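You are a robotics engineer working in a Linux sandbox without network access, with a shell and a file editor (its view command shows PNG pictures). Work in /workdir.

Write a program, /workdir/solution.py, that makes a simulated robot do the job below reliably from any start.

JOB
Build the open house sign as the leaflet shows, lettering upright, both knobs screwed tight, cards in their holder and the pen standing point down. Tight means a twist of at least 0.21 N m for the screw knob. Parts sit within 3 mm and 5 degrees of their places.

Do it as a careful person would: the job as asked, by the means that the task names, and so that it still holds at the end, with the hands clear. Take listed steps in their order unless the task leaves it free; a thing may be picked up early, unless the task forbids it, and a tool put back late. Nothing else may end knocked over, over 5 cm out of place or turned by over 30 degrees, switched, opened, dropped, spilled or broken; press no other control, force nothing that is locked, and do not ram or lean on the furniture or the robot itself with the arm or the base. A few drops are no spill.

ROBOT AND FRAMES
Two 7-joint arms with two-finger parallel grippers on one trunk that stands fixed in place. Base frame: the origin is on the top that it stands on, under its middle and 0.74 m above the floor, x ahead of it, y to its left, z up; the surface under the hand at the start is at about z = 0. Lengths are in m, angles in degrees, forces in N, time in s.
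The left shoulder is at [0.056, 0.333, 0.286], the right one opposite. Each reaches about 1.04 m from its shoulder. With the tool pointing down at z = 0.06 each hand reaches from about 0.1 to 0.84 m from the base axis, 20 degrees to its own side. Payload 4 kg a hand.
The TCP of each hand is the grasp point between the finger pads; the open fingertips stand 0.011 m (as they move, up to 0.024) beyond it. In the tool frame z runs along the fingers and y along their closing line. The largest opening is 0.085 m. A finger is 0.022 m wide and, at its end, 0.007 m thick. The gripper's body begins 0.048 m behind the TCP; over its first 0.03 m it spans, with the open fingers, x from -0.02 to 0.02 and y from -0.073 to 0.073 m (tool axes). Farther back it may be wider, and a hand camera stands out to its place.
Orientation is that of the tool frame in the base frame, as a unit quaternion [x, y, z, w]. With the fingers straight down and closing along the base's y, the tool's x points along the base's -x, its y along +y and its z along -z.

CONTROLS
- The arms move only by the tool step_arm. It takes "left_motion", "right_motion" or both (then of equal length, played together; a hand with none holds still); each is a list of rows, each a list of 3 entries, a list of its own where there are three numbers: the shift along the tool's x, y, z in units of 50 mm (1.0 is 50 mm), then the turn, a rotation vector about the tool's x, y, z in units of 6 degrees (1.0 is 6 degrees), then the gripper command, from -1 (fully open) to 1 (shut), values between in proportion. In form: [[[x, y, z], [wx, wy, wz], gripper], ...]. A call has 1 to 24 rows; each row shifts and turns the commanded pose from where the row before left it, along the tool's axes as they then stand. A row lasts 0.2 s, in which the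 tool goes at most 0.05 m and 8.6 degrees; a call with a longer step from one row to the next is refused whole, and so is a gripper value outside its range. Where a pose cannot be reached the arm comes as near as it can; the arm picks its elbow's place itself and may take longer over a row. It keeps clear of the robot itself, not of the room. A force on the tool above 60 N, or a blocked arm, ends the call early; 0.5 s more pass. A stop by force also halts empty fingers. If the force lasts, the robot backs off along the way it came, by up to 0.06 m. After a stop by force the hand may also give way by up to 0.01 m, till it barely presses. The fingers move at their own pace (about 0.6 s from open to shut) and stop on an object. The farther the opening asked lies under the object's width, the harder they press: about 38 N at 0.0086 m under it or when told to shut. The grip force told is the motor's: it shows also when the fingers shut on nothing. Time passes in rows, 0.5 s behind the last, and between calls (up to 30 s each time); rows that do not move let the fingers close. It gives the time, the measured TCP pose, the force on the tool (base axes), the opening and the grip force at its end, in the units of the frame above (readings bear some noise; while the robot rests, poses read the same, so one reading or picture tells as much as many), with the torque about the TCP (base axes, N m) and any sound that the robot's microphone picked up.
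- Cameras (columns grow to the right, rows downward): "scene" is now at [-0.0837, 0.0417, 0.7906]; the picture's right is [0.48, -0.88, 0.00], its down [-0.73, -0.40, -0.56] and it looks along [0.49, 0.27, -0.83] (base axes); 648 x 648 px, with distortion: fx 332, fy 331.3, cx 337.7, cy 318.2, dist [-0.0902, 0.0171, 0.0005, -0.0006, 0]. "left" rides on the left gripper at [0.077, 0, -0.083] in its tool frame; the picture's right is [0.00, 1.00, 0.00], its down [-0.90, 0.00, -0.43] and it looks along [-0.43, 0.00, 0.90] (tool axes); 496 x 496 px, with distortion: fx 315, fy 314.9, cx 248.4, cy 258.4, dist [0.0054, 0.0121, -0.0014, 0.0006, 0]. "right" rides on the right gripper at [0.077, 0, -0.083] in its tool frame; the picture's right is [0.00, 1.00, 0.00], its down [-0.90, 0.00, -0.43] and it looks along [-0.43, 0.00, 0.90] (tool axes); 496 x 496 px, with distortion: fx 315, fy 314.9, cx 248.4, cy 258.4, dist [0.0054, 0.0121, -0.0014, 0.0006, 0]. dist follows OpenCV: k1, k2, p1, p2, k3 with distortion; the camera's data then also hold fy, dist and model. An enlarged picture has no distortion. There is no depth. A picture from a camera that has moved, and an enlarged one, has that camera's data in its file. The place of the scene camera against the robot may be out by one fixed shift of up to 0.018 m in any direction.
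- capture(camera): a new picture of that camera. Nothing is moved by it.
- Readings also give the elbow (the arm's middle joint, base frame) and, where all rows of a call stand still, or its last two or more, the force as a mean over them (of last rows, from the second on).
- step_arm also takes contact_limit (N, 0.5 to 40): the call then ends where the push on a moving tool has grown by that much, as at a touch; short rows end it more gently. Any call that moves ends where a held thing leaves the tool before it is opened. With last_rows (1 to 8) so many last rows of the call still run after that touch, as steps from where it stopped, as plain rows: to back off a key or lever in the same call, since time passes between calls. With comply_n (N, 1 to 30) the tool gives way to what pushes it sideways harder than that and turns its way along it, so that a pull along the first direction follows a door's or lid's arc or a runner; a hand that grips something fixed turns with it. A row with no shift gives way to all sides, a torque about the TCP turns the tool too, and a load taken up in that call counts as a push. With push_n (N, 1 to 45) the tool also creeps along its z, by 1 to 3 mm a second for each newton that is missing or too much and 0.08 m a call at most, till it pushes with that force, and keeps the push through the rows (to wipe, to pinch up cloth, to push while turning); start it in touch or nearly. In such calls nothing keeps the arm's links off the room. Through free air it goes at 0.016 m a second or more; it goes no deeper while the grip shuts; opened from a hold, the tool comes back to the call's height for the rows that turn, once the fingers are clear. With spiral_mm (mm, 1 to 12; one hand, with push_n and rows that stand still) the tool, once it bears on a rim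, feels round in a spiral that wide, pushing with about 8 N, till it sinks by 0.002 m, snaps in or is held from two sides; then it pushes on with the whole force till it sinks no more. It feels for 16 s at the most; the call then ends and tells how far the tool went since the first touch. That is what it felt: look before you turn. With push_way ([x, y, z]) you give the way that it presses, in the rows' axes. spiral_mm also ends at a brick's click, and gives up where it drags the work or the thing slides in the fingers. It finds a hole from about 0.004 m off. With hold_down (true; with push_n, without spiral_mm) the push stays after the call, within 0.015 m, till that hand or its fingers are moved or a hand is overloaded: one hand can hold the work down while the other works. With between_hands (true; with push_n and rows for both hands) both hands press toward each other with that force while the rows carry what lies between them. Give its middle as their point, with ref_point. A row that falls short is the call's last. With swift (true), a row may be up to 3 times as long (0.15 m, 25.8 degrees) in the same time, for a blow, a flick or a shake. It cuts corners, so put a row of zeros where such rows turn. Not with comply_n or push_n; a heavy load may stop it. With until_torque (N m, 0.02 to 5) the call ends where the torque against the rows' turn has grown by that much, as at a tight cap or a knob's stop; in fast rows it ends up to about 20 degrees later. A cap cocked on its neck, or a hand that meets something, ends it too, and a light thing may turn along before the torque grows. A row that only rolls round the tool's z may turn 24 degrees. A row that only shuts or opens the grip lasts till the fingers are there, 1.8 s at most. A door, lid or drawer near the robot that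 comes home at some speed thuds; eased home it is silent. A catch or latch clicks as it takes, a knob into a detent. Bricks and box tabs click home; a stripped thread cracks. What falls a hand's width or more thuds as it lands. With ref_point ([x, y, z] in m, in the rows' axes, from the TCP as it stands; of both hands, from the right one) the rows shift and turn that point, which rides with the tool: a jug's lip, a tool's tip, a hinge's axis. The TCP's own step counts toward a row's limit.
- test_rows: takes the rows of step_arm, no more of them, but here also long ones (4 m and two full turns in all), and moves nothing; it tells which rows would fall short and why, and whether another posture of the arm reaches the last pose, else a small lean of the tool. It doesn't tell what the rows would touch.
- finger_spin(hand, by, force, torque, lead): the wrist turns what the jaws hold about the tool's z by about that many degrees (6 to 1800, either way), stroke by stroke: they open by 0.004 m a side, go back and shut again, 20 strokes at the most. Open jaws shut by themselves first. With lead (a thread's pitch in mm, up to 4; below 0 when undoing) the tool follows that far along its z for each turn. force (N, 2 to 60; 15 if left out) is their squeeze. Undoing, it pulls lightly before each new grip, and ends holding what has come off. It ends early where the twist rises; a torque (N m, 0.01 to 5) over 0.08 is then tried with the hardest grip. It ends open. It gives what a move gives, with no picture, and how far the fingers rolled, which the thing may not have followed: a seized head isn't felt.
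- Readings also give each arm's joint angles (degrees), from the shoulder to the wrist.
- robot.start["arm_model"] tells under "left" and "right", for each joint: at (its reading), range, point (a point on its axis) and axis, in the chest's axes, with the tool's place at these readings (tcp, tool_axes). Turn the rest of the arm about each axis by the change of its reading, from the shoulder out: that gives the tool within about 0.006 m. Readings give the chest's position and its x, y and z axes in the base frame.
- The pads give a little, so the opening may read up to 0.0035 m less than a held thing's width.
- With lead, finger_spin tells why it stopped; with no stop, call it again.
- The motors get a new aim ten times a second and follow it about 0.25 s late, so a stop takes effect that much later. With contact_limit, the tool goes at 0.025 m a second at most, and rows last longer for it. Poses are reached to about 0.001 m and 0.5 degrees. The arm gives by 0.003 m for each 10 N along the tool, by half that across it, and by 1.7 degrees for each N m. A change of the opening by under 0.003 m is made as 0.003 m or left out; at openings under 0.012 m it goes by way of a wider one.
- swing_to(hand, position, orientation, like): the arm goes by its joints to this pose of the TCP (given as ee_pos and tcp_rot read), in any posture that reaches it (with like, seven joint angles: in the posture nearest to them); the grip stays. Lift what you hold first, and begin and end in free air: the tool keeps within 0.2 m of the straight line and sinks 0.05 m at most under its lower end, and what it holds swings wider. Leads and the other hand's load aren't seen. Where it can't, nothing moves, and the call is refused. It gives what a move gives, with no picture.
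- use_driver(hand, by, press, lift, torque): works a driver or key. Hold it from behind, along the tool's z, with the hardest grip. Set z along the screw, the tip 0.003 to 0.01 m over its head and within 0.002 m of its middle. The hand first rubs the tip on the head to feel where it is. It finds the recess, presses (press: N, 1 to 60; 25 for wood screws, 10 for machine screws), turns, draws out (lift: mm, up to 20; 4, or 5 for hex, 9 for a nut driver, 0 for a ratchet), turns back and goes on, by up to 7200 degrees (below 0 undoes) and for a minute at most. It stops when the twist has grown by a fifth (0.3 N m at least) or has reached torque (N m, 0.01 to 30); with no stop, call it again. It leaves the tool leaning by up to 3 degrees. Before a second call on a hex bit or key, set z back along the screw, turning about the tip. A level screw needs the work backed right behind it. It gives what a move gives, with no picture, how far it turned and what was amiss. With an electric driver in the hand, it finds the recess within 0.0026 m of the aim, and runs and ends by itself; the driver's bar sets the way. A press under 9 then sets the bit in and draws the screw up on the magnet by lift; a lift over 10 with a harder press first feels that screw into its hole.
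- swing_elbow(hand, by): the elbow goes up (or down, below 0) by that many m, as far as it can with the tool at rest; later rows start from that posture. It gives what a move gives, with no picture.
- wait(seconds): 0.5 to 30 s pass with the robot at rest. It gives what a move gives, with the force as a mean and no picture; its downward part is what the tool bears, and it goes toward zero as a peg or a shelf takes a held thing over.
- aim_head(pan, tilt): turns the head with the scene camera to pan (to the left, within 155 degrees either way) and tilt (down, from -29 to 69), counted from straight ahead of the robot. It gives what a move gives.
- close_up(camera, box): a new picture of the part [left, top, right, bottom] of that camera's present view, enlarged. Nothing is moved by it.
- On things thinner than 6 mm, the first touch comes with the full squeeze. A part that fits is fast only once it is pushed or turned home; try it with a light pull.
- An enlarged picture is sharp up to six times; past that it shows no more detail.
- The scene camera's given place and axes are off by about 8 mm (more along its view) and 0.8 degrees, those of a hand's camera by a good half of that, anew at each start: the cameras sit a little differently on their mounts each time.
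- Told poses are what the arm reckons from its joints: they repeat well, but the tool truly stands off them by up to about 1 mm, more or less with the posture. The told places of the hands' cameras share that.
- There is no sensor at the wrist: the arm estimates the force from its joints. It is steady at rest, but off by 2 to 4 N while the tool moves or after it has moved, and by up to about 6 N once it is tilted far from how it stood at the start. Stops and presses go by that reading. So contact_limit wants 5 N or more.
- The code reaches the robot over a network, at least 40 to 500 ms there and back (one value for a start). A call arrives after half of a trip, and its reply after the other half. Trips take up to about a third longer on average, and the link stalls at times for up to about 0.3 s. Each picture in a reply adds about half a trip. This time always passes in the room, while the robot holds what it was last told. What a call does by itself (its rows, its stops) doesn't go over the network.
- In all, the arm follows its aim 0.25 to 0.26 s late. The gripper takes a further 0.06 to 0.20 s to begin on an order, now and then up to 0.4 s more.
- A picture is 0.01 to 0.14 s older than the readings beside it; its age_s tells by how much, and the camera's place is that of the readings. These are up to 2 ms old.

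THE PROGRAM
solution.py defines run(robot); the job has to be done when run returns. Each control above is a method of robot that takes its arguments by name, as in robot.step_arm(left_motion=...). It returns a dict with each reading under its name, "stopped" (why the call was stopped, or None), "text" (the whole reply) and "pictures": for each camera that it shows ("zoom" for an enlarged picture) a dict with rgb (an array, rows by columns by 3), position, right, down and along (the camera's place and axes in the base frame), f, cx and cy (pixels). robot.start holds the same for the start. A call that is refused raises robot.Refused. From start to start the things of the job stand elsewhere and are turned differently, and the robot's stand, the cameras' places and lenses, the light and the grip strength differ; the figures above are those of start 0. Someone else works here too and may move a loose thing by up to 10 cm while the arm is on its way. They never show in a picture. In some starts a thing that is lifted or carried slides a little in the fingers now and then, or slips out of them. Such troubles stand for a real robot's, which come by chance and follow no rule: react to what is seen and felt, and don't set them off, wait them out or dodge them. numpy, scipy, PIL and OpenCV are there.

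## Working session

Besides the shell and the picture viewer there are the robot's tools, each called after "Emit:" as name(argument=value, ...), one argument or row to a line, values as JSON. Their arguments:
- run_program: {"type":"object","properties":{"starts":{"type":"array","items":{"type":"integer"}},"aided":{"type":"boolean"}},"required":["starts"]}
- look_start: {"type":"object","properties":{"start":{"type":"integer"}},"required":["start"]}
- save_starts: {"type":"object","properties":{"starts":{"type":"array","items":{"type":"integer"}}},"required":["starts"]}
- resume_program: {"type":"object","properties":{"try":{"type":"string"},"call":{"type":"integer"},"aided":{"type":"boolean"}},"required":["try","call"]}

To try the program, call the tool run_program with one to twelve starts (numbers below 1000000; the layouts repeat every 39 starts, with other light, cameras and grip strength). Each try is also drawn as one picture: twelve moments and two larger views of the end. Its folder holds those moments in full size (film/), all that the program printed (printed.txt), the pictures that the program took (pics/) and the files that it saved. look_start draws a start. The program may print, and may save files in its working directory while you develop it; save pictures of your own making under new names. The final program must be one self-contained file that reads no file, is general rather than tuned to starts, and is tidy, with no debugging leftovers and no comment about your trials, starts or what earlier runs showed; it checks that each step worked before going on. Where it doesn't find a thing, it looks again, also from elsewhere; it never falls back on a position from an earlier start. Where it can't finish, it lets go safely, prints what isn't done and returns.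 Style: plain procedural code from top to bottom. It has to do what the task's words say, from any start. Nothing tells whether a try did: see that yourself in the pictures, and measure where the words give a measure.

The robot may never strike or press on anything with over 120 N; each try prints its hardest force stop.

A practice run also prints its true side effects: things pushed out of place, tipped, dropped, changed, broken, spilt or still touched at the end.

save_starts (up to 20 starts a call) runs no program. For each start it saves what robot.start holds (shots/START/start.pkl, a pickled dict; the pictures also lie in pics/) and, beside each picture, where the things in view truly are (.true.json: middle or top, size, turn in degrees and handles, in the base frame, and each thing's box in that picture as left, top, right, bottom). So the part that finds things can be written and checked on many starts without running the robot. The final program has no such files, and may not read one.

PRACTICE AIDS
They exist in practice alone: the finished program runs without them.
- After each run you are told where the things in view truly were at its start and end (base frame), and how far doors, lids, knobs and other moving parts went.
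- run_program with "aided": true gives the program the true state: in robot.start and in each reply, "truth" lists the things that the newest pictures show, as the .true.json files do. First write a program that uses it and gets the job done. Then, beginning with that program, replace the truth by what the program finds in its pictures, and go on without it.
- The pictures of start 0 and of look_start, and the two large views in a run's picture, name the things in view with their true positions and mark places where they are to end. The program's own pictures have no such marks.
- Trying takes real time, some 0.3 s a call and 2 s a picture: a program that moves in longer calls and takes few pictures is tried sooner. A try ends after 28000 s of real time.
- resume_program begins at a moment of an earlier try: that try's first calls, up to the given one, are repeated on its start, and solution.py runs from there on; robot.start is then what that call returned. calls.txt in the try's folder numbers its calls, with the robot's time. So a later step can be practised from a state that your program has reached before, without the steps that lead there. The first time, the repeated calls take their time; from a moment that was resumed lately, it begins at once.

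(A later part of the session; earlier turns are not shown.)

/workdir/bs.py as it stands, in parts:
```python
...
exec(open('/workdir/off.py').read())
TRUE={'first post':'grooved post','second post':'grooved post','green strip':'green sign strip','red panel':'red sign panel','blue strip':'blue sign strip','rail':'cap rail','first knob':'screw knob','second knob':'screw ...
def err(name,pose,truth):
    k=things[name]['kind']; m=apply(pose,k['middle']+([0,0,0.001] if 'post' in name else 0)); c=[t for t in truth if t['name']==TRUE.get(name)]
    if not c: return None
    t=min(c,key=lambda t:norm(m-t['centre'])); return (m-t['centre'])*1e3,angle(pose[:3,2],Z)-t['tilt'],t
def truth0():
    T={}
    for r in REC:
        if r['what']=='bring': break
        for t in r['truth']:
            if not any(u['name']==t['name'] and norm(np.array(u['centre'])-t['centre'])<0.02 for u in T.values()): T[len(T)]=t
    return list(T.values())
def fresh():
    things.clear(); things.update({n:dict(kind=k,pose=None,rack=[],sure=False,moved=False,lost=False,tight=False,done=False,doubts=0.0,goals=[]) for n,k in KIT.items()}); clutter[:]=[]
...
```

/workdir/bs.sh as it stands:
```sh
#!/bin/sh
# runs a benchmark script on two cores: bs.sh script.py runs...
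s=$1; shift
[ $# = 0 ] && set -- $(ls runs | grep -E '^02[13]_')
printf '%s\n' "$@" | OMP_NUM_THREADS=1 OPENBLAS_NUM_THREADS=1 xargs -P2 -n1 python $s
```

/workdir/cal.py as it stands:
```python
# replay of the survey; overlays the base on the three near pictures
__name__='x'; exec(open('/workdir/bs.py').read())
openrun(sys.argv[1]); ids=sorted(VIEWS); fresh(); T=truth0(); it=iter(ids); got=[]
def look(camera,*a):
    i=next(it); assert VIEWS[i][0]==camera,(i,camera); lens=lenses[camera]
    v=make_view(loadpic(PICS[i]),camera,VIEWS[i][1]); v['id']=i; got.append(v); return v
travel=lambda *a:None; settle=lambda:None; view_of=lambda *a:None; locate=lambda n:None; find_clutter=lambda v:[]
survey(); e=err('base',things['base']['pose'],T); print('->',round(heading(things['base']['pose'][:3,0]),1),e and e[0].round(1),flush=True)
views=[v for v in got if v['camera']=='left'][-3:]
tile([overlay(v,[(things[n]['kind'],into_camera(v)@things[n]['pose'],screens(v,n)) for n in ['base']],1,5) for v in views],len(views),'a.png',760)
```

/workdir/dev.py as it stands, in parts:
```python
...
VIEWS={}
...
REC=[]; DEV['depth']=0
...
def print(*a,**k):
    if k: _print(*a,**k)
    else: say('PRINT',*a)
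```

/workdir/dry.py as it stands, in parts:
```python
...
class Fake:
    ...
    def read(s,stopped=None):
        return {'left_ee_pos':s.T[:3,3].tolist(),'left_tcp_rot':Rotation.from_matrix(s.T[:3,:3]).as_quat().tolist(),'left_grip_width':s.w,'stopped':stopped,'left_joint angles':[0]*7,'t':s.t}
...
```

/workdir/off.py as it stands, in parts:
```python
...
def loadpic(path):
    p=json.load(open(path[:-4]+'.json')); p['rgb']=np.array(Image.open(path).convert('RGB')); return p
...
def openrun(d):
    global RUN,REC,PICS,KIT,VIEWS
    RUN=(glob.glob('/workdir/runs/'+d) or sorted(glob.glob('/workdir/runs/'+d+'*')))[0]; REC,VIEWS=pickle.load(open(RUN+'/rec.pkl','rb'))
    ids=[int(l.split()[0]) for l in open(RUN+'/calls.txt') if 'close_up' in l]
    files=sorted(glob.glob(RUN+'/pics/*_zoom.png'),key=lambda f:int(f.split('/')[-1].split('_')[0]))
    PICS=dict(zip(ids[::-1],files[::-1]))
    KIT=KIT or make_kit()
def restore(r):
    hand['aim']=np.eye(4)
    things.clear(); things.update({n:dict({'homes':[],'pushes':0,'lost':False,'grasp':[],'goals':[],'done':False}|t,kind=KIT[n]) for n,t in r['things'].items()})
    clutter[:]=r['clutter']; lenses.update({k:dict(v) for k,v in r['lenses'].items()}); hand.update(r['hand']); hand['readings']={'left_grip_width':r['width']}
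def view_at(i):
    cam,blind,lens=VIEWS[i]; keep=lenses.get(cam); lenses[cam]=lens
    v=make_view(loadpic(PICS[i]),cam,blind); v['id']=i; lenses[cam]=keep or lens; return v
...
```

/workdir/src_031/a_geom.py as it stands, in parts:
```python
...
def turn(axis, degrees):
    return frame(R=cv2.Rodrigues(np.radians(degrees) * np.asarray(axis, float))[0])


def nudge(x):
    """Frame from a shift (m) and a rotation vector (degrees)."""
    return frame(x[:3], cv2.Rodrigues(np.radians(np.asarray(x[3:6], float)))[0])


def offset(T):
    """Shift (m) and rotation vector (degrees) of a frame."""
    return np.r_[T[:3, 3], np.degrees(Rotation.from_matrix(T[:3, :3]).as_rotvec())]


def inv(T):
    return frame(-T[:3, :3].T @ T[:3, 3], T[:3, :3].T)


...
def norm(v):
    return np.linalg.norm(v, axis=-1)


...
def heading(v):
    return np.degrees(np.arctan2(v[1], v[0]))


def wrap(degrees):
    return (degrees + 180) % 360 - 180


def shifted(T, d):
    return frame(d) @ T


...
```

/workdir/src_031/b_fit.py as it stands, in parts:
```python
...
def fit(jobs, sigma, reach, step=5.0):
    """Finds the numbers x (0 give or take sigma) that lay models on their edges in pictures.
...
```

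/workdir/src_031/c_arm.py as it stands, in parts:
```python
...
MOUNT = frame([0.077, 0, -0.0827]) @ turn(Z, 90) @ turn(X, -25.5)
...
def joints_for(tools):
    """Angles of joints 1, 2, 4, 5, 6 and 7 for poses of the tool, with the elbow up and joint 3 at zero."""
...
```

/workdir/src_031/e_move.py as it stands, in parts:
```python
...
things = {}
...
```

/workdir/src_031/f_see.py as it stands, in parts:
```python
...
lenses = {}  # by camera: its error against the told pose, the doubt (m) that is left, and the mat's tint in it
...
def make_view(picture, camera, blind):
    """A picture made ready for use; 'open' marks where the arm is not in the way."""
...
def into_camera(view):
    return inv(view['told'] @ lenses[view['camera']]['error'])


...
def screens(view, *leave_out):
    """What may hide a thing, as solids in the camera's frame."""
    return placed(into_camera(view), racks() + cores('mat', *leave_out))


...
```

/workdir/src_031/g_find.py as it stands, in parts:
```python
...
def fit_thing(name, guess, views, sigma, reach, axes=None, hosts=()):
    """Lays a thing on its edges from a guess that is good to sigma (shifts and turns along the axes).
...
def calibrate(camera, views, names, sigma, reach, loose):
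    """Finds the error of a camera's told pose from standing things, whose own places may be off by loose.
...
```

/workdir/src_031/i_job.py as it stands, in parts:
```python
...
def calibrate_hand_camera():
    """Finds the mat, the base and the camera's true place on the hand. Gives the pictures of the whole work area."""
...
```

```bash
cd /workdir && ls -d runs/*/rec.pkl | sed 's/runs.//;s/.rec.pkl//' | awk -F_ '{a[$1]++} END{for(k in a) printf "%s:%d ",k,a[k]; print ""}'; cat > cal3.py <<'EOF'
# calibration variants, scored by the errors of later fits against the truth
import os
__name__='x'; exec(open('/workdir/bs.py').read())
openrun(sys.argv[1]); ids=sorted(VIEWS); fresh(); T=truth0(); it=iter(ids); got=[]
def look(camera,*a):
    i=next(it); assert VIEWS[i][0]==camera,(i,camera); lens=lenses[camera]
    v=make_view(loadpic(PICS[i]),camera,VIEWS[i][1]); v['id']=i; got.append(v); return v
travel=lambda *a:None; settle=lambda:None; view_of=lambda *a:None; locate=lambda n:None; find_clutter=lambda v:[]
far=calibrate_hand_camera()
near=[view_at(i) for i in ids[7:10]]; assert all(v['camera']=='left' for v in near)
keep=dict(lenses['left']); b0=things['base']['pose'].copy(); m0=things['mat']['pose'].copy()
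if abs(heading(b0[:3,0]))>90: b0=b0@turn(Z,180)
tb=[t for t in T if t['name']=='sign base'][0]
def calibrate2(camera, views, names, sigma, reach, loose, slack):
    n=6+3*len(names)
    def moved(name, x):
        dx, dy, yaw = x[6:n].reshape(-1, 3)[names.index(name)]
        return things[name]['pose'] @ nudge([dx, dy, 0, 0, 0, yaw])
    def placing(k, view, name):
        M, own = into_camera(view), view['camera'] == camera
        return lambda x: inv(nudge(own * x)) @ M @ shifted(moved(name, x), x[n:].reshape(-1,3)[k])
    jobs = [(view, things[name]['kind'], placing(k, view, name), screens(view, name)) for k,view in enumerate(views) for name in names]
    x, tally = fit(jobs, [sigma] * 3 + [sigma * 100] * 3 + [loose, loose, loose * 200] * len(names)+[slack]*3*len(views), reach)
    lenses[camera]['error'] = lenses[camera]['error'] @ nudge(x)
    for name in names: things[name]['pose'] = moved(name, x)
    points, found = tally.sum(0)
    return found / (points + 3), x[n:].reshape(-1,3)
out={}
for slack in eval(os.environ.get('S','[0,0.0002,0.0005]')):
    fresh(); lenses['left']=dict(keep); things['base']['pose']=b0.copy(); things['mat']['pose']=m0.copy()
    calibrate2('left', near + far, ['base'], 0.006, 0.016, 0.003,slack)
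    for sigma, reach in ((0.005, 0.008), (0.002, 0.004)): calibrate2('left', near + far, ['base'], sigma, reach, 0.003,slack)
    sh,x=calibrate2('left', near + far, ['mat', 'base'], 0.002, 0.002 if slack else 0.001, 0.002,slack)
    out[slack]=dict(error=lenses['left']['error'].copy(),base=things['base']['pose'].copy(),share=sh,x=x)
# later single hand pictures of unmoved racked parts and of seated parts
cases=[];done=set()
for r in REC:
    if r['what']=='fit' and len(r['views'])==1 and r['axes'] is None and VIEWS[r['views'][0]][0]=='left' and r['name'] in TRUE and r['result']['share']>0.6 and r['views'][0] not in done and r['views'][0]>ids[9]:
        done.add(r['views'][0]); cases.append(r)
for r in cases[:30]:
    restore(r); v=view_at(r['views'][0])
    for s,o in out.items():
        lenses['left']=dict(lenses['left'],error=o['error'])
        f=fit_thing(r['name'],r['result']['pose'],[v],[0.003,0.003,0,0,0,1],0.003); e=err(r['name'],f['pose'],r['truth'])
        if e is not None and f['share']>0.5 and norm(e[0][:2])<8: o.setdefault('errs',[]).append(e[0][:2])
print(RUN[-12:],' | '.join('sh %.2f b %4.1f %4.1f y%5.2f rms %.2f max %.1f sl %.1f'%(o['share'],*(o['base'][:2,3]-tb['centre'][:2])*1e3,wrap(2*(heading(o['base'][:3,1])-tb['yaw']))/2,np.sqrt(np.mean(norm(np.array(o['errs']))**2)),norm(np.array(o['errs'])).max(),norm(o['x']).max()*1e3) for o in out.values()),flush=True)
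pickle.dump(out,open('/tmp/cal_%s.pkl'%RUN.split('/')[-1],'wb'))
EOF
time ./bs.sh cal3.py $(ls runs | grep '^032_')
```

```text
020:1 011:1 030:1 021:4 012:1 013:1 032:12 023:12 014:1 024:12 016:1 026:12 017:1 027:12 018:1 009:1 028:12 029:1 010:1 
032_start235 sh 0.92 b -1.2 -0.6 y 0.14 rms 1.48 max 2.0 sl 0.0 | sh 0.92 b -1.2 -0.6 y 0.13 rms 1.45 max 2.0 sl 0.1 | sh 0.93 b -1.1 -0.6 y 0.12 rms 1.39 max 1.7 sl 0.3
032_start236 sh 0.91 b  0.5 -0.3 y 0.08 rms 0.75 max 1.4 sl 0.0 | sh 0.92 b  0.5 -0.3 y 0.08 rms 0.74 max 1.4 sl 0.1 | sh 0.92 b  0.4 -0.3 y 0.08 rms 0.72 max 1.4 sl 0.2
032_start239 sh 0.90 b -1.1 -0.4 y 0.00 rms 1.36 max 2.0 sl 0.0 | sh 0.91 b -1.1 -0.4 y 0.00 rms 1.34 max 2.0 sl 0.1 | sh 0.91 b -1.2 -0.4 y 0.00 rms 1.32 max 2.0 sl 0.2
032_start237 sh 0.88 b  0.8  0.5 y 0.02 rms 0.92 max 1.6 sl 0.0 | sh 0.90 b  0.9  0.4 y 0.03 rms 0.98 max 1.7 sl 0.2 | sh 0.91 b  1.0  0.4 y 0.04 rms 1.01 max 1.7 sl 0.3
032_start242 sh 0.92 b -0.2  1.1 y 0.05 rms 1.03 max 1.8 sl 0.0 | sh 0.93 b -0.2  1.1 y 0.05 rms 1.05 max 1.8 sl 0.1 | sh 0.93 b -0.3  1.1 y 0.06 rms 1.04 max 1.8 sl 0.3
032_start246 sh 0.92 b  0.2  0.5 y 0.09 rms 0.85 max 1.5 sl 0.0 | sh 0.93 b  0.2  0.5 y 0.09 rms 0.83 max 1.4 sl 0.1 | sh 0.94 b  0.2  0.6 y 0.10 rms 0.81 max 1.4 sl 0.3
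032_start249 sh 0.89 b -0.1  0.1 y 0.01 rms 0.66 max 1.0 sl 0.0 | sh 0.91 b -0.2  0.0 y 0.02 rms 0.63 max 1.0 sl 0.2 | sh 0.92 b -0.2 -0.0 y 0.03 rms 0.59 max 0.9 sl 0.4
032_start254 sh 0.92 b  0.6  0.6 y 0.11 rms 0.77 max 1.3 sl 0.0 | sh 0.93 b  0.6  0.6 y 0.11 rms 0.78 max 1.3 sl 0.1 | sh 0.94 b  0.6  0.6 y 0.11 rms 0.78 max 1.3 sl 0.2
032_start259 sh 0.75 b -0.7 -2.1 y-0.11 rms 2.92 max 3.7 sl 0.0 | sh 0.83 b -0.6 -0.9 y-0.20 rms 3.06 max 3.9 sl 0.1 | sh 0.85 b -0.7 -1.2 y-0.22 rms 3.00 max 3.8 sl 0.5
032_start261 sh 0.93 b  0.4 -0.9 y-0.01 rms 0.84 max 1.4 sl 0.0 | sh 0.94 b  0.4 -0.9 y-0.00 rms 0.85 max 1.4 sl 0.1 | sh 0.94 b  0.3 -0.9 y 0.01 rms 0.87 max 1.5 sl 0.2
032_start262 sh 0.85 b  0.6 -0.5 y 0.05 rms 1.22 max 2.3 sl 0.0 | sh 0.86 b  0.5 -0.5 y 0.03 rms 1.19 max 2.3 sl 0.1 | sh 0.91 b  0.5 -0.6 y 0.03 rms 1.15 max 2.1 sl 0.6
032_start267 sh 0.89 b  0.0  0.2 y 0.20 rms 0.76 max 1.3 sl 0.0 | sh 0.90 b  0.0  0.2 y 0.19 rms 0.68 max 1.2 sl 0.1 | sh 0.90 b  0.0  0.2 y 0.17 rms 0.58 max 1.1 sl 0.3
real	0m35.965s
user	1m8.816s
sys	0m0.867s
```

```bash
cd /workdir && cat > cal4.py <<'EOF'
__name__='x'; import os; os.environ['S']='[0]'; exec(open('/workdir/cal3.py').read())
L={'far':keep['error'],'run':out[0]['error']}
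for tag,sub in (('01',[0,1]),):
    fresh(); lenses['left']=dict(keep); things['base']['pose']=b0.copy(); things['mat']['pose']=m0.copy()
    for s,r in ((0.005,0.008),(0.005,0.004),(0.002,0.004)): calibrate('left',[near[i] for i in sub]+far,['base'],s,r,0.003)
    L[tag]=lenses['left']['error'].copy()
print({k:(offset(v)*[1e3,1e3,1e3,1,1,1]).round(2) for k,v in L.items()})
for r in cases[:30]:
    restore(r); v=view_at(r['views'][0]); tool=v['told']@inv(MOUNT); s=''
    for k,E in L.items():
        lenses['left']=dict(lenses['left'],error=E)
        f=fit_thing(r['name'],r['result']['pose'],[v],[0.003,0.003,0,0,0,1],0.003); e=err(r['name'],f['pose'],r['truth'])
        s+=' %s %5.1f %5.1f sh %.2f |'%(k,*e[0][:2],f['share'])
    print(r['views'][0],'%-11s'%r['name'],tool[:3,3].round(2),joints_for(tool[None]).round(0)[0],s)
EOF
python cal4.py 032_start259; python - <<'EOF'
import pickle
d=pickle.load(open('/workdir/runs/032_start259/first.pkl','rb'))
print(type(d), d.keys() if isinstance(d,dict) else len(d))
EOF
```

```text
032_start259 sh 0.75 b -0.7 -2.1 y-0.11 rms 2.92 max 3.7 sl 0.0
{'far': array([ 1.1 ,  0.74,  0.91,  0.31, -0.08,  0.01]), 'run': array([ 2.81, -0.4 ,  1.36,  0.21, -0.16,  0.25]), '01': array([ 1.62,  0.65,  2.36,  0.21, -0.2 , -0.03])}
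67 first knob  [0.22 0.23 0.09] [ 58.  41. 119.  11.  65.   5.]  far  -3.0   2.2 sh 0.82 | run  -3.4   0.1 sh 0.79 | 01  -2.3   2.0 sh 0.63 |
153 second knob [0.42 0.23 0.1 ] [ -7.  46. 100. -35.  70. 149.]  far  -0.9  -0.6 sh 0.60 | run  -1.5   0.8 sh 0.68 | 01  -0.7   0.1 sh 0.65 |
216 second post [0.41 0.69 0.25] [-43.  29.  80.  -1.  72.  44.]  far   0.0  -2.0 sh 0.81 | run   1.0  -3.5 sh 0.80 | 01  -0.1  -2.2 sh 0.75 |
257 second post [0.28 0.48 0.26] [-31.  -2. 119.  -0.  64. 122.]  far  -0.8  -2.1 sh 0.78 | run  -2.2  -2.9 sh 0.80 | 01  -0.9  -1.7 sh 0.71 |
347 red panel   [0.34 0.64 0.15] [-46.  28. 103.  -3.  52. -42.]  far   0.8  -0.6 sh 0.76 | run   2.0  -0.1 sh 0.79 | 01   1.0  -0.7 sh 0.78 |
384 blue strip  [0.21 0.64 0.09] [-60.  25. 123.   0.  33. -30.]  far   0.2  -2.1 sh 0.73 | run   1.7  -2.2 sh 0.69 | 01   0.4  -1.5 sh 0.77 |
422 rail        [0.38 0.37 0.09] [-15.  26. 125. -21.  34. 123.]  far  -1.3  -2.7 sh 0.73 | run  -2.6  -0.6 sh 0.95 | 01  -1.5  -3.1 sh 0.77 |
<class 'dict'> dict_keys(['scene', 'right', 'left'])
```

```bash
cd /workdir && ./lq 032_start259 150 330 | grep -v " fit .*sh 0.[0-3]" | cut -c1-170 | head -90
```

```text
153 319.6    fit second knob pic 153 n 1 sh 0.62 p 0.83 (0.4072 0.2233 0.0227 y60.3 t90.0) err[-1.8 -0.7 -0.3] T[y150 t90] 
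153 319.6 plan second knob cost 1.7 tool (0.414 0.233 0.038 lean 45 cam -117) grasp [ 0.  15.6 30.5] w30  to [0.405, 0.227, 0.008] t0 0.0s
157 325.2 grip 0.000 -> 0.0296 40.8
166 339.8    fit second knob pic 165 n 1 sh 0.59 p 0.75 (0.4050 0.2265 0.0551 y44.6 t10.6) err[ 1.  -1.5 -1.9] T[y27 t0] 
166 339.8 load moved [-4.4  0.4  0.5 -0.1 10.5  0.1] host shift [0. 0. 0. 0. 0. 0.] w 0.0296
170 348.0 lowered short -0.8 feel [0. 0. 0.] off [ 0.09 -0.16] (0.409 0.242 0.036 lean 50 cam 75) F [-1.1, 0.2, -0.8]
171 349.1 grip 0.039 -> 0.0391 0.0
175 351.9    fit second knob pic 174 n 1 sh 0.57 p 0.86 (0.4062 0.2256 0.0267 y44.5 t0.0) err[ 3.2 -0.4 -0.3] T[y27 t0] 
175 351.9 === bring first post
183 364.9    fit first post pic 179 n 1 sh 0.43 p 0.67 (0.4056 0.5973 0.1170 y82.3 t0.2) err[ 0.6 -2.7 16. ] T[y90 t0] 
183 364.9 plan first post cost 0.1 tool (0.406 0.597 0.156 lean 0 cam -7) grasp [  0.   0. 130.] w20  to [0.279, 0.291, 0.034] t0 0.0s
186 378.5    fit first post pic 186 n 1 sh 0.58 p 0.82 (0.4055 0.5977 0.1010 y83.1 t0.0) err[ 0.5 -2.3 -0. ] T[y90 t0] 
186 378.5 plan first post cost -4.0 tool (0.405 0.598 0.156 lean 0 cam -7) grasp [  0.   0. 130.] w20  to [0.279, 0.291, 0.034] t0 0.0s
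190 384.4 grip 0.000 -> 0.0201 40.6
195 389.7    fit first post pic 194 n 1 sh 0.75 p 0.90 (0.2792 0.2891 0.1440 y90.2 t0.5) err[-1.8 -1.9  3. ] T[y90 t0] amiss 0.25
195 389.7 load moved [ 0.5  1.2 -3.5  0.  -0.5 -0.1] host shift [0.3 0.1 0.4 0.  0.  0. ] w 0.0201
199 399.9 lowered short 3.5 feel [0. 0. 0.] off [-0.25 -0.3 ] (0.279 0.291 0.164 lean 0 cam 0) F [0.5, 0.2, 0.4]
200 400.9 grip 0.029 -> 0.0289 0.1
205 407.5    fit first post pic 204 n 1 sh 0.53 p 0.89 (0.2794 0.2909 0.1091 y90.3 t0.5) err[-0.6 -1.1  0.1] T[y90 t0] 
205 407.5 groove [ 1.87 -2.61 -1.98 -0.99]
205 407.5 in place first post [ 2.8 -0.4  0.1 -0.4 -0.2 -0.3]
205 407.5 === bring second post
213 419.8    fit second post pic 209 n 1 sh 0.45 p 0.70 (0.4074 0.6862 0.1167 y-90.2 t0.5) err[ 2.4 -3.8 15.7] T[y-90 t0] 
213 419.8 plan second post cost 0.1 tool (0.407 0.687 0.158 lean 1 cam -1) grasp [  0.   0. 130.] w20  to [0.28, 0.487, 0.034] t0 0.0s
216 432.1    fit second post pic 216 n 1 sh 0.73 p 0.77 (0.4066 0.6869 0.1034 y-90.7 t0.6) err[ 1.6 -3.1  2.4] T[y-90 t0] 
216 432.1 plan second post cost -4.0 tool (0.406 0.687 0.158 lean 1 cam -1) grasp [  0.   0. 130.] w20  to [0.28, 0.487, 0.034] t0 0.0s
220 437.9 grip 0.000 -> 0.0201 40.7
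228 446.9    fit second post pic 227 n 1 sh 0.63 p 0.79 (0.2748 0.4863 0.1351 y-90.3 t0.6) err[-1.2 -2.7 -3.9] T[y-91 t1] amiss 0.21
228 446.9 load moved [-4.   1.2  5.8  0.2 -0.8  0.3] host shift [-0.   0.   0.2  0.   0.   0. ] w 0.0201
232 456.3 lowered short 13.2 feel [0. 0. 0.] off [0.47 0.86] (0.284 0.489 0.183 lean 1 cam 0) F [-0.5, -0.6, 1.1]
236 458.7    fit second post pic 235 n 1 sh 0.70 p 0.76 (0.2800 0.4867 0.1448 y-90.5 t0.3) err[-1.  -2.3 -0.2] T[y-91 t1] amiss 0.20
236 458.7 load moved [ 0.3 -0.  -4.1 -0.3  0.1  0.2] host shift [-0.   0.6  0.   0.   0.   0. ] w 0.0201
240 468.5 lowered short 16.7 feel [0. 0. 0.] off [-0.53  0.26] (0.283 0.487 0.182 lean 1 cam 0) F [0.6, -0.3, -2.0]
244 470.7    fit second post pic 243 n 1 sh 0.64 p 0.81 (0.2792 0.4858 0.1367 y-90.1 t0.4) err[-0.8 -2.2 -4.3] T[y-90 t1] amiss 0.22
244 470.7 load moved [ 0.5  0.  -0.3 -0.   0.1  0.1] host shift [0.  1.1 0.1 0.  0.  0. ] w 0.0201
248 477.4 lowered short 0.2 feel [1.2 0.  0. ] off [ 0.86 -0.72] (0.285 0.487 0.166 lean 0 cam 1) F [0.8, 1.3, 1.5]
249 478.4 grip 0.029 -> 0.0289 0.0
254 484.8    fit second post pic 253 n 1 sh 0.45 p 0.81 (0.2799 0.4859 0.1090 y-90.8 t0.1) err[-0.1 -2.1  0. ] T[y-91 t0] 
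254 484.8 groove [ 2.3  -0.9   0.   -1.09]
254 484.8 NOT IN PLACE second post [ 2.   3.   2.9  0.2 -0.2 -0.7]
254 484.8 plan second post cost 0.1 tool (0.278 0.484 0.167 lean 0 cam -91) grasp [  0.   0. 130.] w20  to [0.28, 0.487, 0.034] t0 0.0s
257 488.9    fit second post pic 257 n 1 sh 0.73 p 0.74 (0.2783 0.4844 0.1119 y-90.9 t0.3) err[-1.7 -3.6  2.9] T[y-91 t0] 
257 488.9 plan second post cost -4.0 tool (0.278 0.485 0.167 lean 0 cam -91) grasp [  0.   0. 130.] w20  to [0.28, 0.487, 0.034] t0 0.0s
261 494.1 grip 0.000 -> 0.0201 40.8
266 497.1    fit second post pic 265 n 1 sh 0.59 p 0.67 (0.2786 0.4861 0.1450 y-90.9 t0.7) err[-1.4 -3.9  7. ] T[y-91 t1] amiss 0.28
266 497.1 load moved [ 1.6  0.9 -0.6  0.2 -0.4  0.1] host shift [ 0.6 -0.1  0.2  0.   0.   0. ] w 0.0201
270 507.5 lowered short 20.6 feel [0. 0. 0.] off [ 0.04 -0.37] (0.281 0.487 0.184 lean 0 cam -90) F [0.4, 0.9, -0.7]
274 509.5    fit second post pic 273 n 1 sh 0.61 p 0.71 (0.2792 0.4864 0.1445 y-90.5 t0.1) err[-1.8 -3.6  6.5] T[y-90 t0] amiss 0.29
274 509.5 load moved [-0.2 -0.   0.1 -0.2  0.1  0. ] host shift [ 0.6 -0.1  0.2  0.   0.   0. ] w 0.0201
278 519.8 lowered short 20.5 feel [0. 0. 0.] off [0.1  0.53] (0.281 0.488 0.184 lean 0 cam -90) F [1.5, -0.1, 0.9]
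282 521.7    fit second post pic 281 n 1 sh 0.60 p 0.72 (0.2789 0.4870 0.1443 y-90.6 t0.2) err[-2.1 -4.   6.3] T[y-90 t0] amiss 0.31
282 521.7 load moved [-0.1 -0.   0.1 -0.1 -0.   0.1] host shift [0.7 0.  0.2 0.  0.  0. ] w 0.0201
286 532.0 lowered short 3.3 feel [1.2 0.  0. ] off [-0.78 -1.57] (0.280 0.486 0.167 lean 0 cam -90) F [-1.1, 0.3, -0.1]
287 533.0 grip 0.029 -> 0.0289 0.1
292 536.8    fit second post pic 291 n 1 sh 0.50 p 0.81 (0.2800 0.4863 0.1090 y-90.4 t0.2) err[-0.  -1.7  0. ] T[y-90 t0] 
292 536.8 groove [ 2.53 -0.92  0.   -1.17]
292 536.8 in place second post [ 2.1  3.   0.2  1.  -0.2  0.2]
292 536.8 === bring green strip
301 562.7    fit green strip pic 297 n 21 sh 0.71 p 0.84 (0.2762 0.6409 0.0230 y89.5 t0.0) err[ 1.2 -4.1  0. ] T[y-90 t0] 
301 562.7 plan green strip cost 8.4 tool (0.276 0.647 0.050 lean 9 cam -90) grasp [ 0.  6. 42.] w6  to [0.28, 0.389, 0.034] t0 0.1s
309 577.6    fit green strip pic 308 n 21 sh 0.79 p 0.94 (0.2736 0.6445 0.0230 y89.9 t0.0) err[-1.4 -0.5  0. ] T[y-90 t0] 
309 577.6 plan green strip cost 3.6 tool (0.274 0.650 0.050 lean 9 cam -90) grasp [ 0.  6. 42.] w6  to [0.28, 0.389, 0.034] t0 0.1s
313 584.7 grip 0.000 -> 0.0061 39.5
319 591.2    fit green strip pic 318 n 1 sh 0.70 p 0.91 (0.2780 0.3940 0.2322 y90.5 t1.4) err[-1.   3.   2.2] T[y-89 t1] amiss 0.38
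319 591.2 load moved [ 0.2  1.2 -1.2  0.6 -1.   0.8] host shift [ 0.   1.   0.1 -0.1  0.   0.3] w 0.0061
325 601.3    fit green strip pic 324 n 1 sh 0.79 p 0.89 (0.2782 0.3886 0.1801 y90.4 t1.4) err[-1.8 -0.4  2.1] T[y-89 t1] 
325 601.3 load moved [ 0.7  0.1 -0.4  0.1 -0.2  0.1] host shift [0. 0. 0. 0. 0. 0.] w 0.0061
330 610.3    fit green strip pic 329 n 1 sh 0.88 p 0.93 (0.2783 0.3882 0.0517 y90.4 t1.0) err[-1.7 -0.8  2.7] T[y-89 t0] 
330 610.3 load moved [-0.1  0.1 -0.6  0.2  0.4  0.1] host shift [0. 0. 0. 0. 0. 0.] w 0.0061
330 610.3 lowered short 1.8 feel [0. 0. 0.] off [ 0.06 -0.69] (0.280 0.394 0.077 lean 9 cam -89) F [0.2, 1.5, 1.9]
```

```bash
cd /workdir && time S='[0]' ./bs.sh cal3.py $(ls runs | grep -E '^02[4678]_') 2>&1 | grep rms | sort -k9 -t' ' | awk '{print}' | sed 's/ sl.*//' | awk '{for(i=1;i<=NF;i++) if($i=="rms") print $(i+1), $0}' | sort -n | cut -d' ' -f2- | tail -14; for r in runs/02[4678]_* runs/032_*; do grep -h "load moved" $r/log.txt | sed 's/.*load moved \[//;s/\].*//' | awk -v r=$r '{s+=$2;n++} END{if(n)printf "%.2f %s\n",s/n,r}'; done | sort -n | awk '{printf "%s ",$1} END{print ""}'
```

```text
027_start123 sh 0.91 b -0.2  0.9 y 0.02 rms 1.02 max 2.5
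028_start193 sh 0.91 b  0.2 -0.4 y 0.06 rms 1.05 max 2.0
027_start120 sh 0.86 b  0.3  0.2 y-0.06 rms 1.07 max 1.3
027_start122 sh 0.91 b -0.9 -0.3 y 0.04 rms 1.09 max 2.0
028_start173 sh 0.91 b  0.6  0.2 y 0.10 rms 1.11 max 1.6
028_start187 sh 0.91 b -0.1 -0.8 y 0.01 rms 1.17 max 1.6
/024_start55 sh 0.87 b -0.2  1.0 y 0.07 rms 1.18 max 1.8
028_start192 sh 0.86 b  0.4 -0.9 y 0.08 rms 1.28 max 1.8
027_start130 sh 0.88 b  0.9 -0.6 y 0.04 rms 1.34 max 3.0
028_start177 sh 0.91 b -0.2  0.4 y 0.10 rms 1.34 max 3.9
027_start126 sh 0.87 b  1.2  1.2 y 0.05 rms 1.37 max 2.0
/027_start90 sh 0.90 b  0.4 -0.1 y 0.25 rms 1.39 max 2.7
/024_start66 sh 0.95 b -0.5 -0.3 y-0.03 rms 1.42 max 2.2
027_start124 sh 0.81 b  1.0 -0.2 y 0.09 rms 2.08 max 3.4
-0.56 -0.30 -0.28 -0.26 -0.17 -0.17 -0.16 -0.15 -0.12 -0.11 -0.10 -0.07 -0.07 -0.07 -0.06 -0.05 -0.04 -0.03 -0.03 -0.03 -0.03 -0.03 -0.02 -0.02 0.00 0.01 0.02 0.02 0.02 0.02 0.03 0.03 0.03 0.03 0.04 0.04 0.04 0.05 0.06 0.07 0.07 0.08 0.09 0.10 0.12 0.12 0.12 0.12 0.13 0.15 0.16 0.17 0.17 0.20 0.21 0.24 0.28 0.35 
real	0m53.828s
user	1m39.113s
sys	0m3.011s
```

```bash
cd /workdir && for r in 027_start124 032_start262 028_start192 027_start126; do echo $r; python cal2.py $r | grep -v "^\[{\|^fit\|^->" | cut -c1-130 | head -10; done
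```

```text
027_start124
now [-0.82  0.03  2.89 -0.53 -0.37 -0.21] [296.  389.9  34. ] 0.09 [0.91 0.44 0.94 0.92 0.77 0.91]
[0, 1] [-0.16  1.05  3.01 -0.4  -0.34 -0.  ] [296.8 389.4  34. ] -0.1 [0.93 0.88 0.3  0.92 0.76 0.86]
[0, 2] [-0.37  0.01  2.84 -0.51 -0.46 -0.29] [296.  389.8  34. ] 0.16 [0.93 0.39 0.95 0.92 0.77 0.91]
[1, 2] [-0.93  1.96  2.96 -0.31 -0.41 -0.25] [296.3 390.7  34. ] 0.15 [0.42 0.88 0.96 0.84 0.76 0.89]
0.956600007342767 [-0.41 -0.87  0.49 -0.22 -0.13 -0.03]
0.8837738183705793 [ 0.42  0.95  0.18  0.04 -0.2   0.04]
0.9576840669962143 [ 0.25  0.79 -0.02  0.11  0.05  0.04]
25 [0.296 0.351 0.185] [[  20.2    2.7  132.4   18.4   51.7 -122.7]] {'f': 441.8, 'cx': 243.8, 'cy': 330.2, 'age_s': 0.029}
28 [0.312 0.389 0.19 ] [[ -7.3   6.1 124.9   0.5  53.4   6.8]] {'f': 391.6, 'cx': 244.4, 'cy': 316.7, 'age_s': 0.033}
31 [0.296 0.453 0.176] [[-43.3  18.5 118.4 -20.6  62.8 145.9]] {'f': 447.9, 'cx': 244.5, 'cy': 309.7, 'age_s': 0.024}
032_start262
now [ -9.23   1.74 -10.81  -0.06   0.06  -0.16] [245.5 339.5  34. ] 0.03 [0.97 0.63 0.97 0.7  0.8  0.82]
[0, 1] [ -9.25   2.6  -10.47  -0.01   0.13  -0.1 ] [245.9 338.9  34. ] 0.01 [0.97 0.88 0.45 0.76 0.75 0.81]
[0, 2] [ -9.37   1.48 -10.71  -0.1    0.08  -0.13] [245.5 339.6  34. ] 0.03 [0.97 0.59 0.97 0.71 0.8  0.82]
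[1, 2] [ -8.88   3.52 -10.27   0.04   0.06  -0.11] [245.2 339.   34. ] 0.0 [0.46 0.88 0.62 0.8  0.78 0.84]
0.9731219126031048 [ 0.41 -1.25 -0.01 -0.14 -0.02 -0.03]
0.8782763680873756 [-0.34 -0.44  0.12 -0.09 -0.15  0.  ]
0.9679221556724364 [-0.35  1.42 -0.46 -0.07  0.09 -0.03]
25 [0.245 0.301 0.185] [[  37.5   -0.9  136.1   14.9   55.2 -137.1]] {'f': 467.9, 'cx': 239.2, 'cy': 326.6, 'age_s': 0.053}
28 [0.261 0.338 0.189] [[  4.1  -1.4 133.1  -0.5  52.9  -3.8]] {'f': 415.1, 'cx': 240.9, 'cy': 315.3, 'age_s': 0.045}
32 [0.245 0.403 0.176] [[-43.   10.6 130.4 -21.6  58.8 147.4]] {'f': 473.4, 'cx': 239.0, 'cy': 306.7, 'age_s': 0.024}
028_start192
now [-1.89  0.88  2.91 -0.04 -0.06  0.2 ] [295.4 439.1  34. ] 0.07 [0.91 0.82 0.89 0.83 0.68 0.78]
[0, 1] [-2.22  0.91  2.99 -0.07  0.01  0.27] [295.4 438.8  34. ] 0.04 [0.92 0.85 0.76 0.82 0.68 0.78]
[0, 2] [-2.05  0.3   3.05 -0.11 -0.03  0.26] [295.4 439.1  34. ] 0.04 [0.92 0.75 0.93 0.83 0.67 0.78]
[1, 2] [-2.81  0.49  2.99 -0.08  0.07  0.27] [295.7 439.1  34. ] 0.02 [0.7  0.84 0.93 0.83 0.68 0.77]
0.9145172024307625 [-0.37  0.11  0.02 -0.06 -0.08 -0.02]
0.8532912920249891 [ 0.26  0.11 -0.28 -0.13 -0.2   0.01]
0.9263433970305431 [ 0.32  0.16  0.1  -0.06  0.02 -0.06]
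24 [0.296 0.4   0.185] [[   8.9    1.9  133.5   20.3   48.9 -113.1]] {'f': 444.3, 'cx': 245.3, 'cy': 325.2, 'age_s': 0.104}
27 [0.311 0.438 0.189] [[-16.6   7.6 123.2   1.7  53.3  15.4]] {'f': 393.5, 'cx': 244.4, 'cy': 313.4, 'age_s': 0.103}
31 [0.296 0.502 0.176] [[-48.7  22.3 112.1 -18.1  66.3 149. ]] {'f': 449.2, 'cx': 245.1, 'cy': 305.0, 'age_s': 0.116}
027_start126
now [ 5.27 -1.06  5.32 -0.05  0.16  0.36] [296.2 391.2  34. ] 0.04 [0.64 0.96 0.97 0.92 0.72 0.88]
[0, 1] [ 5.69 -1.9   5.27 -0.11  0.19  0.51] [296.9 390.4  34. ] -0.09 [0.96 0.96 0.53 0.9  0.72 0.85]
[0, 2] [ 5.33 -2.28  5.18 -0.15  0.15  0.35] [296.2 390.6  34. ] 0.06 [0.96 0.61 0.97 0.9  0.71 0.86]
[1, 2] [ 5.15 -1.21  5.32 -0.06  0.16  0.37] [296.4 391.1  34. ] 0.05 [0.61 0.96 0.97 0.92 0.72 0.89]
0.9617130307382048 [-0.16 -1.21  0.1  -0.06 -0.07 -0.01]
0.9589780667672014 [ 0.17  0.01  0.18  0.05 -0.18  0.01]
0.9705779663747991 [ 0.12 -0.15 -0.03  0.16  0.01  0.  ]
22 [0.297 0.353 0.185] [[  20.     3.   132.3   18.7   51.7 -122.6]] {'f': 439.2, 'cx': 257.7, 'cy': 320.2, 'age_s': 0.047}
25 [0.312 0.392 0.189] [[ -7.8   6.2 125.    0.5  53.2   7.3]] {'f': 387.7, 'cx': 256.6, 'cy': 308.8, 'age_s': 0.047}
28 [0.296 0.456 0.176] [[-43.6  18.7 118.2 -20.5  62.8 146.3]] {'f': 442.8, 'cx': 255.6, 'cy': 300.7, 'age_s': 0.024}
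```

```bash
cd /workdir && awk '$1>=440' runs/032_start259/log.txt | grep -v swing | cut -c1-160 | sed -n '/spin/,$p' | head -30; grep -h "NOT IN PLACE" runs/02[678]_*/log.txt runs/032_*/log.txt | awk '{print $6,$7}' | sed 's/\[.*//' | sort | uniq -c; grep -n "in_place\|NOT IN" dev.py
```

```text
471 813.7    spin: 780.0 [0.2792, 0.2916, 0.2276] [-0.1, 0.06, -0.13]
472 875.1    spin: 900.0 [0.2775, 0.2914, 0.2251] [-0.25, 0.2, 0.19]
473 948.5    stop: finger_spin the twist at the wrist rose to the torque asked for F [0.5, -1.0, -2.7] w 0.0445
473 948.5    spin: 476.0 [0.2779, 0.2908, 0.2228] [-0.06, -0.06, 0.02]
474 1000.2    stop: finger_spin the twist at the wrist rose to the torque asked for F [1.2, 1.0, -2.1] w 0.0441
474 1000.2    spin: 2.0 [0.278, 0.2909, 0.2229] [-0.37, 0.02, -0.04]
478 1014.1    fit first knob pic 477 n 1 sh 0.71 p 0.91 (0.2777 0.2899 0.2101 y-64.6 t0.1) err[-2.3 -2.1  0.1] T[y-41 t0] 
478 1014.1    fit first knob pic 477 n 3 sh 0.70 p 0.91 (0.2778 0.2899 0.2105 y-63.7 t0.2) err[-2.2 -2.1  0.5] T[y-41 t0] 
478 1014.1    fit first knob pic 477 n 1 sh 0.45 p 0.90 (0.2804 0.2915 0.2106 y-60.0 t0.0) err[ 0.4 -0.5  0.6] T[y-41 t0] 
478 1014.1    fit first knob pic 477 n 1 sh 0.71 p 0.91 (0.2777 0.2899 0.2101 y-64.6 t0.1) err[-2.3 -2.1  0.1] T[y-41 t0] 
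478 1014.1    fit first knob pic 477 n 3 sh 0.70 p 0.91 (0.2778 0.2899 0.2105 y-63.7 t0.2) err[-2.2 -2.1  0.5] T[y-41 t0] 
478 1014.1    fit first knob pic 477 n 1 sh 0.45 p 0.90 (0.2804 0.2915 0.2106 y-60.0 t0.0) err[ 0.4 -0.5  0.6] T[y-41 t0] 
478 1014.1    fit first knob pic 477 n 1 sh 0.59 p 0.89 (0.2789 0.2904 0.2112 y-59.7 t0.1) err[-1.1 -1.6  1.2] T[y-41 t0] 
478 1014.1    fit first knob pic 477 n 3 sh 0.69 p 0.92 (0.2778 0.2897 0.2108 y-60.0 t0.2) err[-2.2 -2.3  0.8] T[y-41 t0] 
478 1014.1    fit first knob pic 477 n 1 sh 0.45 p 0.90 (0.2804 0.2915 0.2106 y-60.0 t0.0) err[ 0.4 -0.5  0.6] T[y-41 t0] 
486 1022.8    fit first knob pic 482 n 1 sh 0.48 p 0.92 (0.2791 0.2899 0.2099 y-64.8 t0.7) err[-0.9 -2.1 -0.1] T[y-41 t0] 
486 1022.8    fit first knob pic 482 n 3 sh 0.51 p 0.93 (0.2789 0.2896 0.2122 y-64.5 t1.0) err[-1.1 -2.4  2.2] T[y-41 t0] 
486 1022.8    fit first knob pic 482 n 1 sh 0.46 p 0.88 (0.2803 0.2913 0.2105 y-60.0 t0.0) err[ 0.3 -0.7  0.5] T[y-41 t0] 
486 1022.8    fit first knob pic 482 n 1 sh 0.48 p 0.92 (0.2791 0.2899 0.2099 y-64.8 t0.7) err[-0.9 -2.1 -0.1] T[y-41 t0] 
486 1022.8    fit first knob pic 482 n 3 sh 0.51 p 0.93 (0.2789 0.2896 0.2122 y-64.5 t1.0) err[-1.1 -2.4  2.2] T[y-41 t0] 
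486 1022.8    fit first knob pic 482 n 1 sh 0.46 p 0.88 (0.2803 0.2913 0.2105 y-60.0 t0.0) err[ 0.3 -0.7  0.5] T[y-41 t0] 
486 1022.8    fit first knob pic 482 n 1 sh 0.53 p 0.90 (0.2795 0.2901 0.2109 y-60.0 t1.0) err[-0.5 -1.9  0.9] T[y-41 t0] 
486 1022.8    fit first knob pic 482 n 3 sh 0.53 p 0.90 (0.2794 0.2900 0.2109 y-60.3 t1.5) err[-0.6 -2.   0.9] T[y-41 t0] 
486 1022.8    fit first knob pic 482 n 1 sh 0.46 p 0.88 (0.2803 0.2913 0.2105 y-60.0 t0.0) err[ 0.3 -0.7  0.5] T[y-41 t0] 
490 1027.3    fit first knob pic 489 n 1 sh 0.23 p 0.51 (0.3994 0.3730 0.0267 y67.5 t0.0) err[ -3.6 147.   -0.3] T[y27 t0] 
490 1027.3 spot first knob (0.3994 0.3730 0.0267 y67.5 t0.0) err[ -3.6 147.   -0.3] T[y27 t0] 0.1s
497 1036.5    fit first knob pic 493 n 1 sh 0.10 p 0.33 (0.3987 0.3727 0.0264 y67.3 t0.7) err[ -4.3 146.7  -0.6] T[y27 t0] 
497 1036.5    fit first knob pic 493 n 3 sh 0.11 p 0.34 (0.3974 0.3722 0.0301 y67.4 t0.5) err[ -5.6 146.2   3.1] T[y27 t0] 
497 1036.5    fit first knob pic 493 n 2 sh 0.10 p 0.33 (0.3982 0.3717 0.0267 y67.5 t0.0) err[ -4.8 145.7  -0.3] T[y27 t0] 
497 1036.5    fit first knob pic 493 n 1 sh 0.10 p 0.33 (0.3983 0.3716 0.0267 y67.7 t0.0) err[ -4.7 145.6  -0.3] T[y27 t0] 
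     17 blue strip
     25 cards 
     38 first knob
     19 first post
     14 green strip
     21 holder 
     13 pen 
      2 rail 
      6 red panel
     37 second knob
      5 second post
83:hook('in_place',lambda r,name,goals:things[name]['moved'] and say('in place' if r else 'NOT IN PLACE',name,mm(inv(min(goals,key=lambda g:norm(g['pose'][:3,3]-things[name]['pose'][:3,3]))['pose'])@things[name]['pose'])))
95:        try: bring(name,goals_for,in_place); things[name]['done']=True
```

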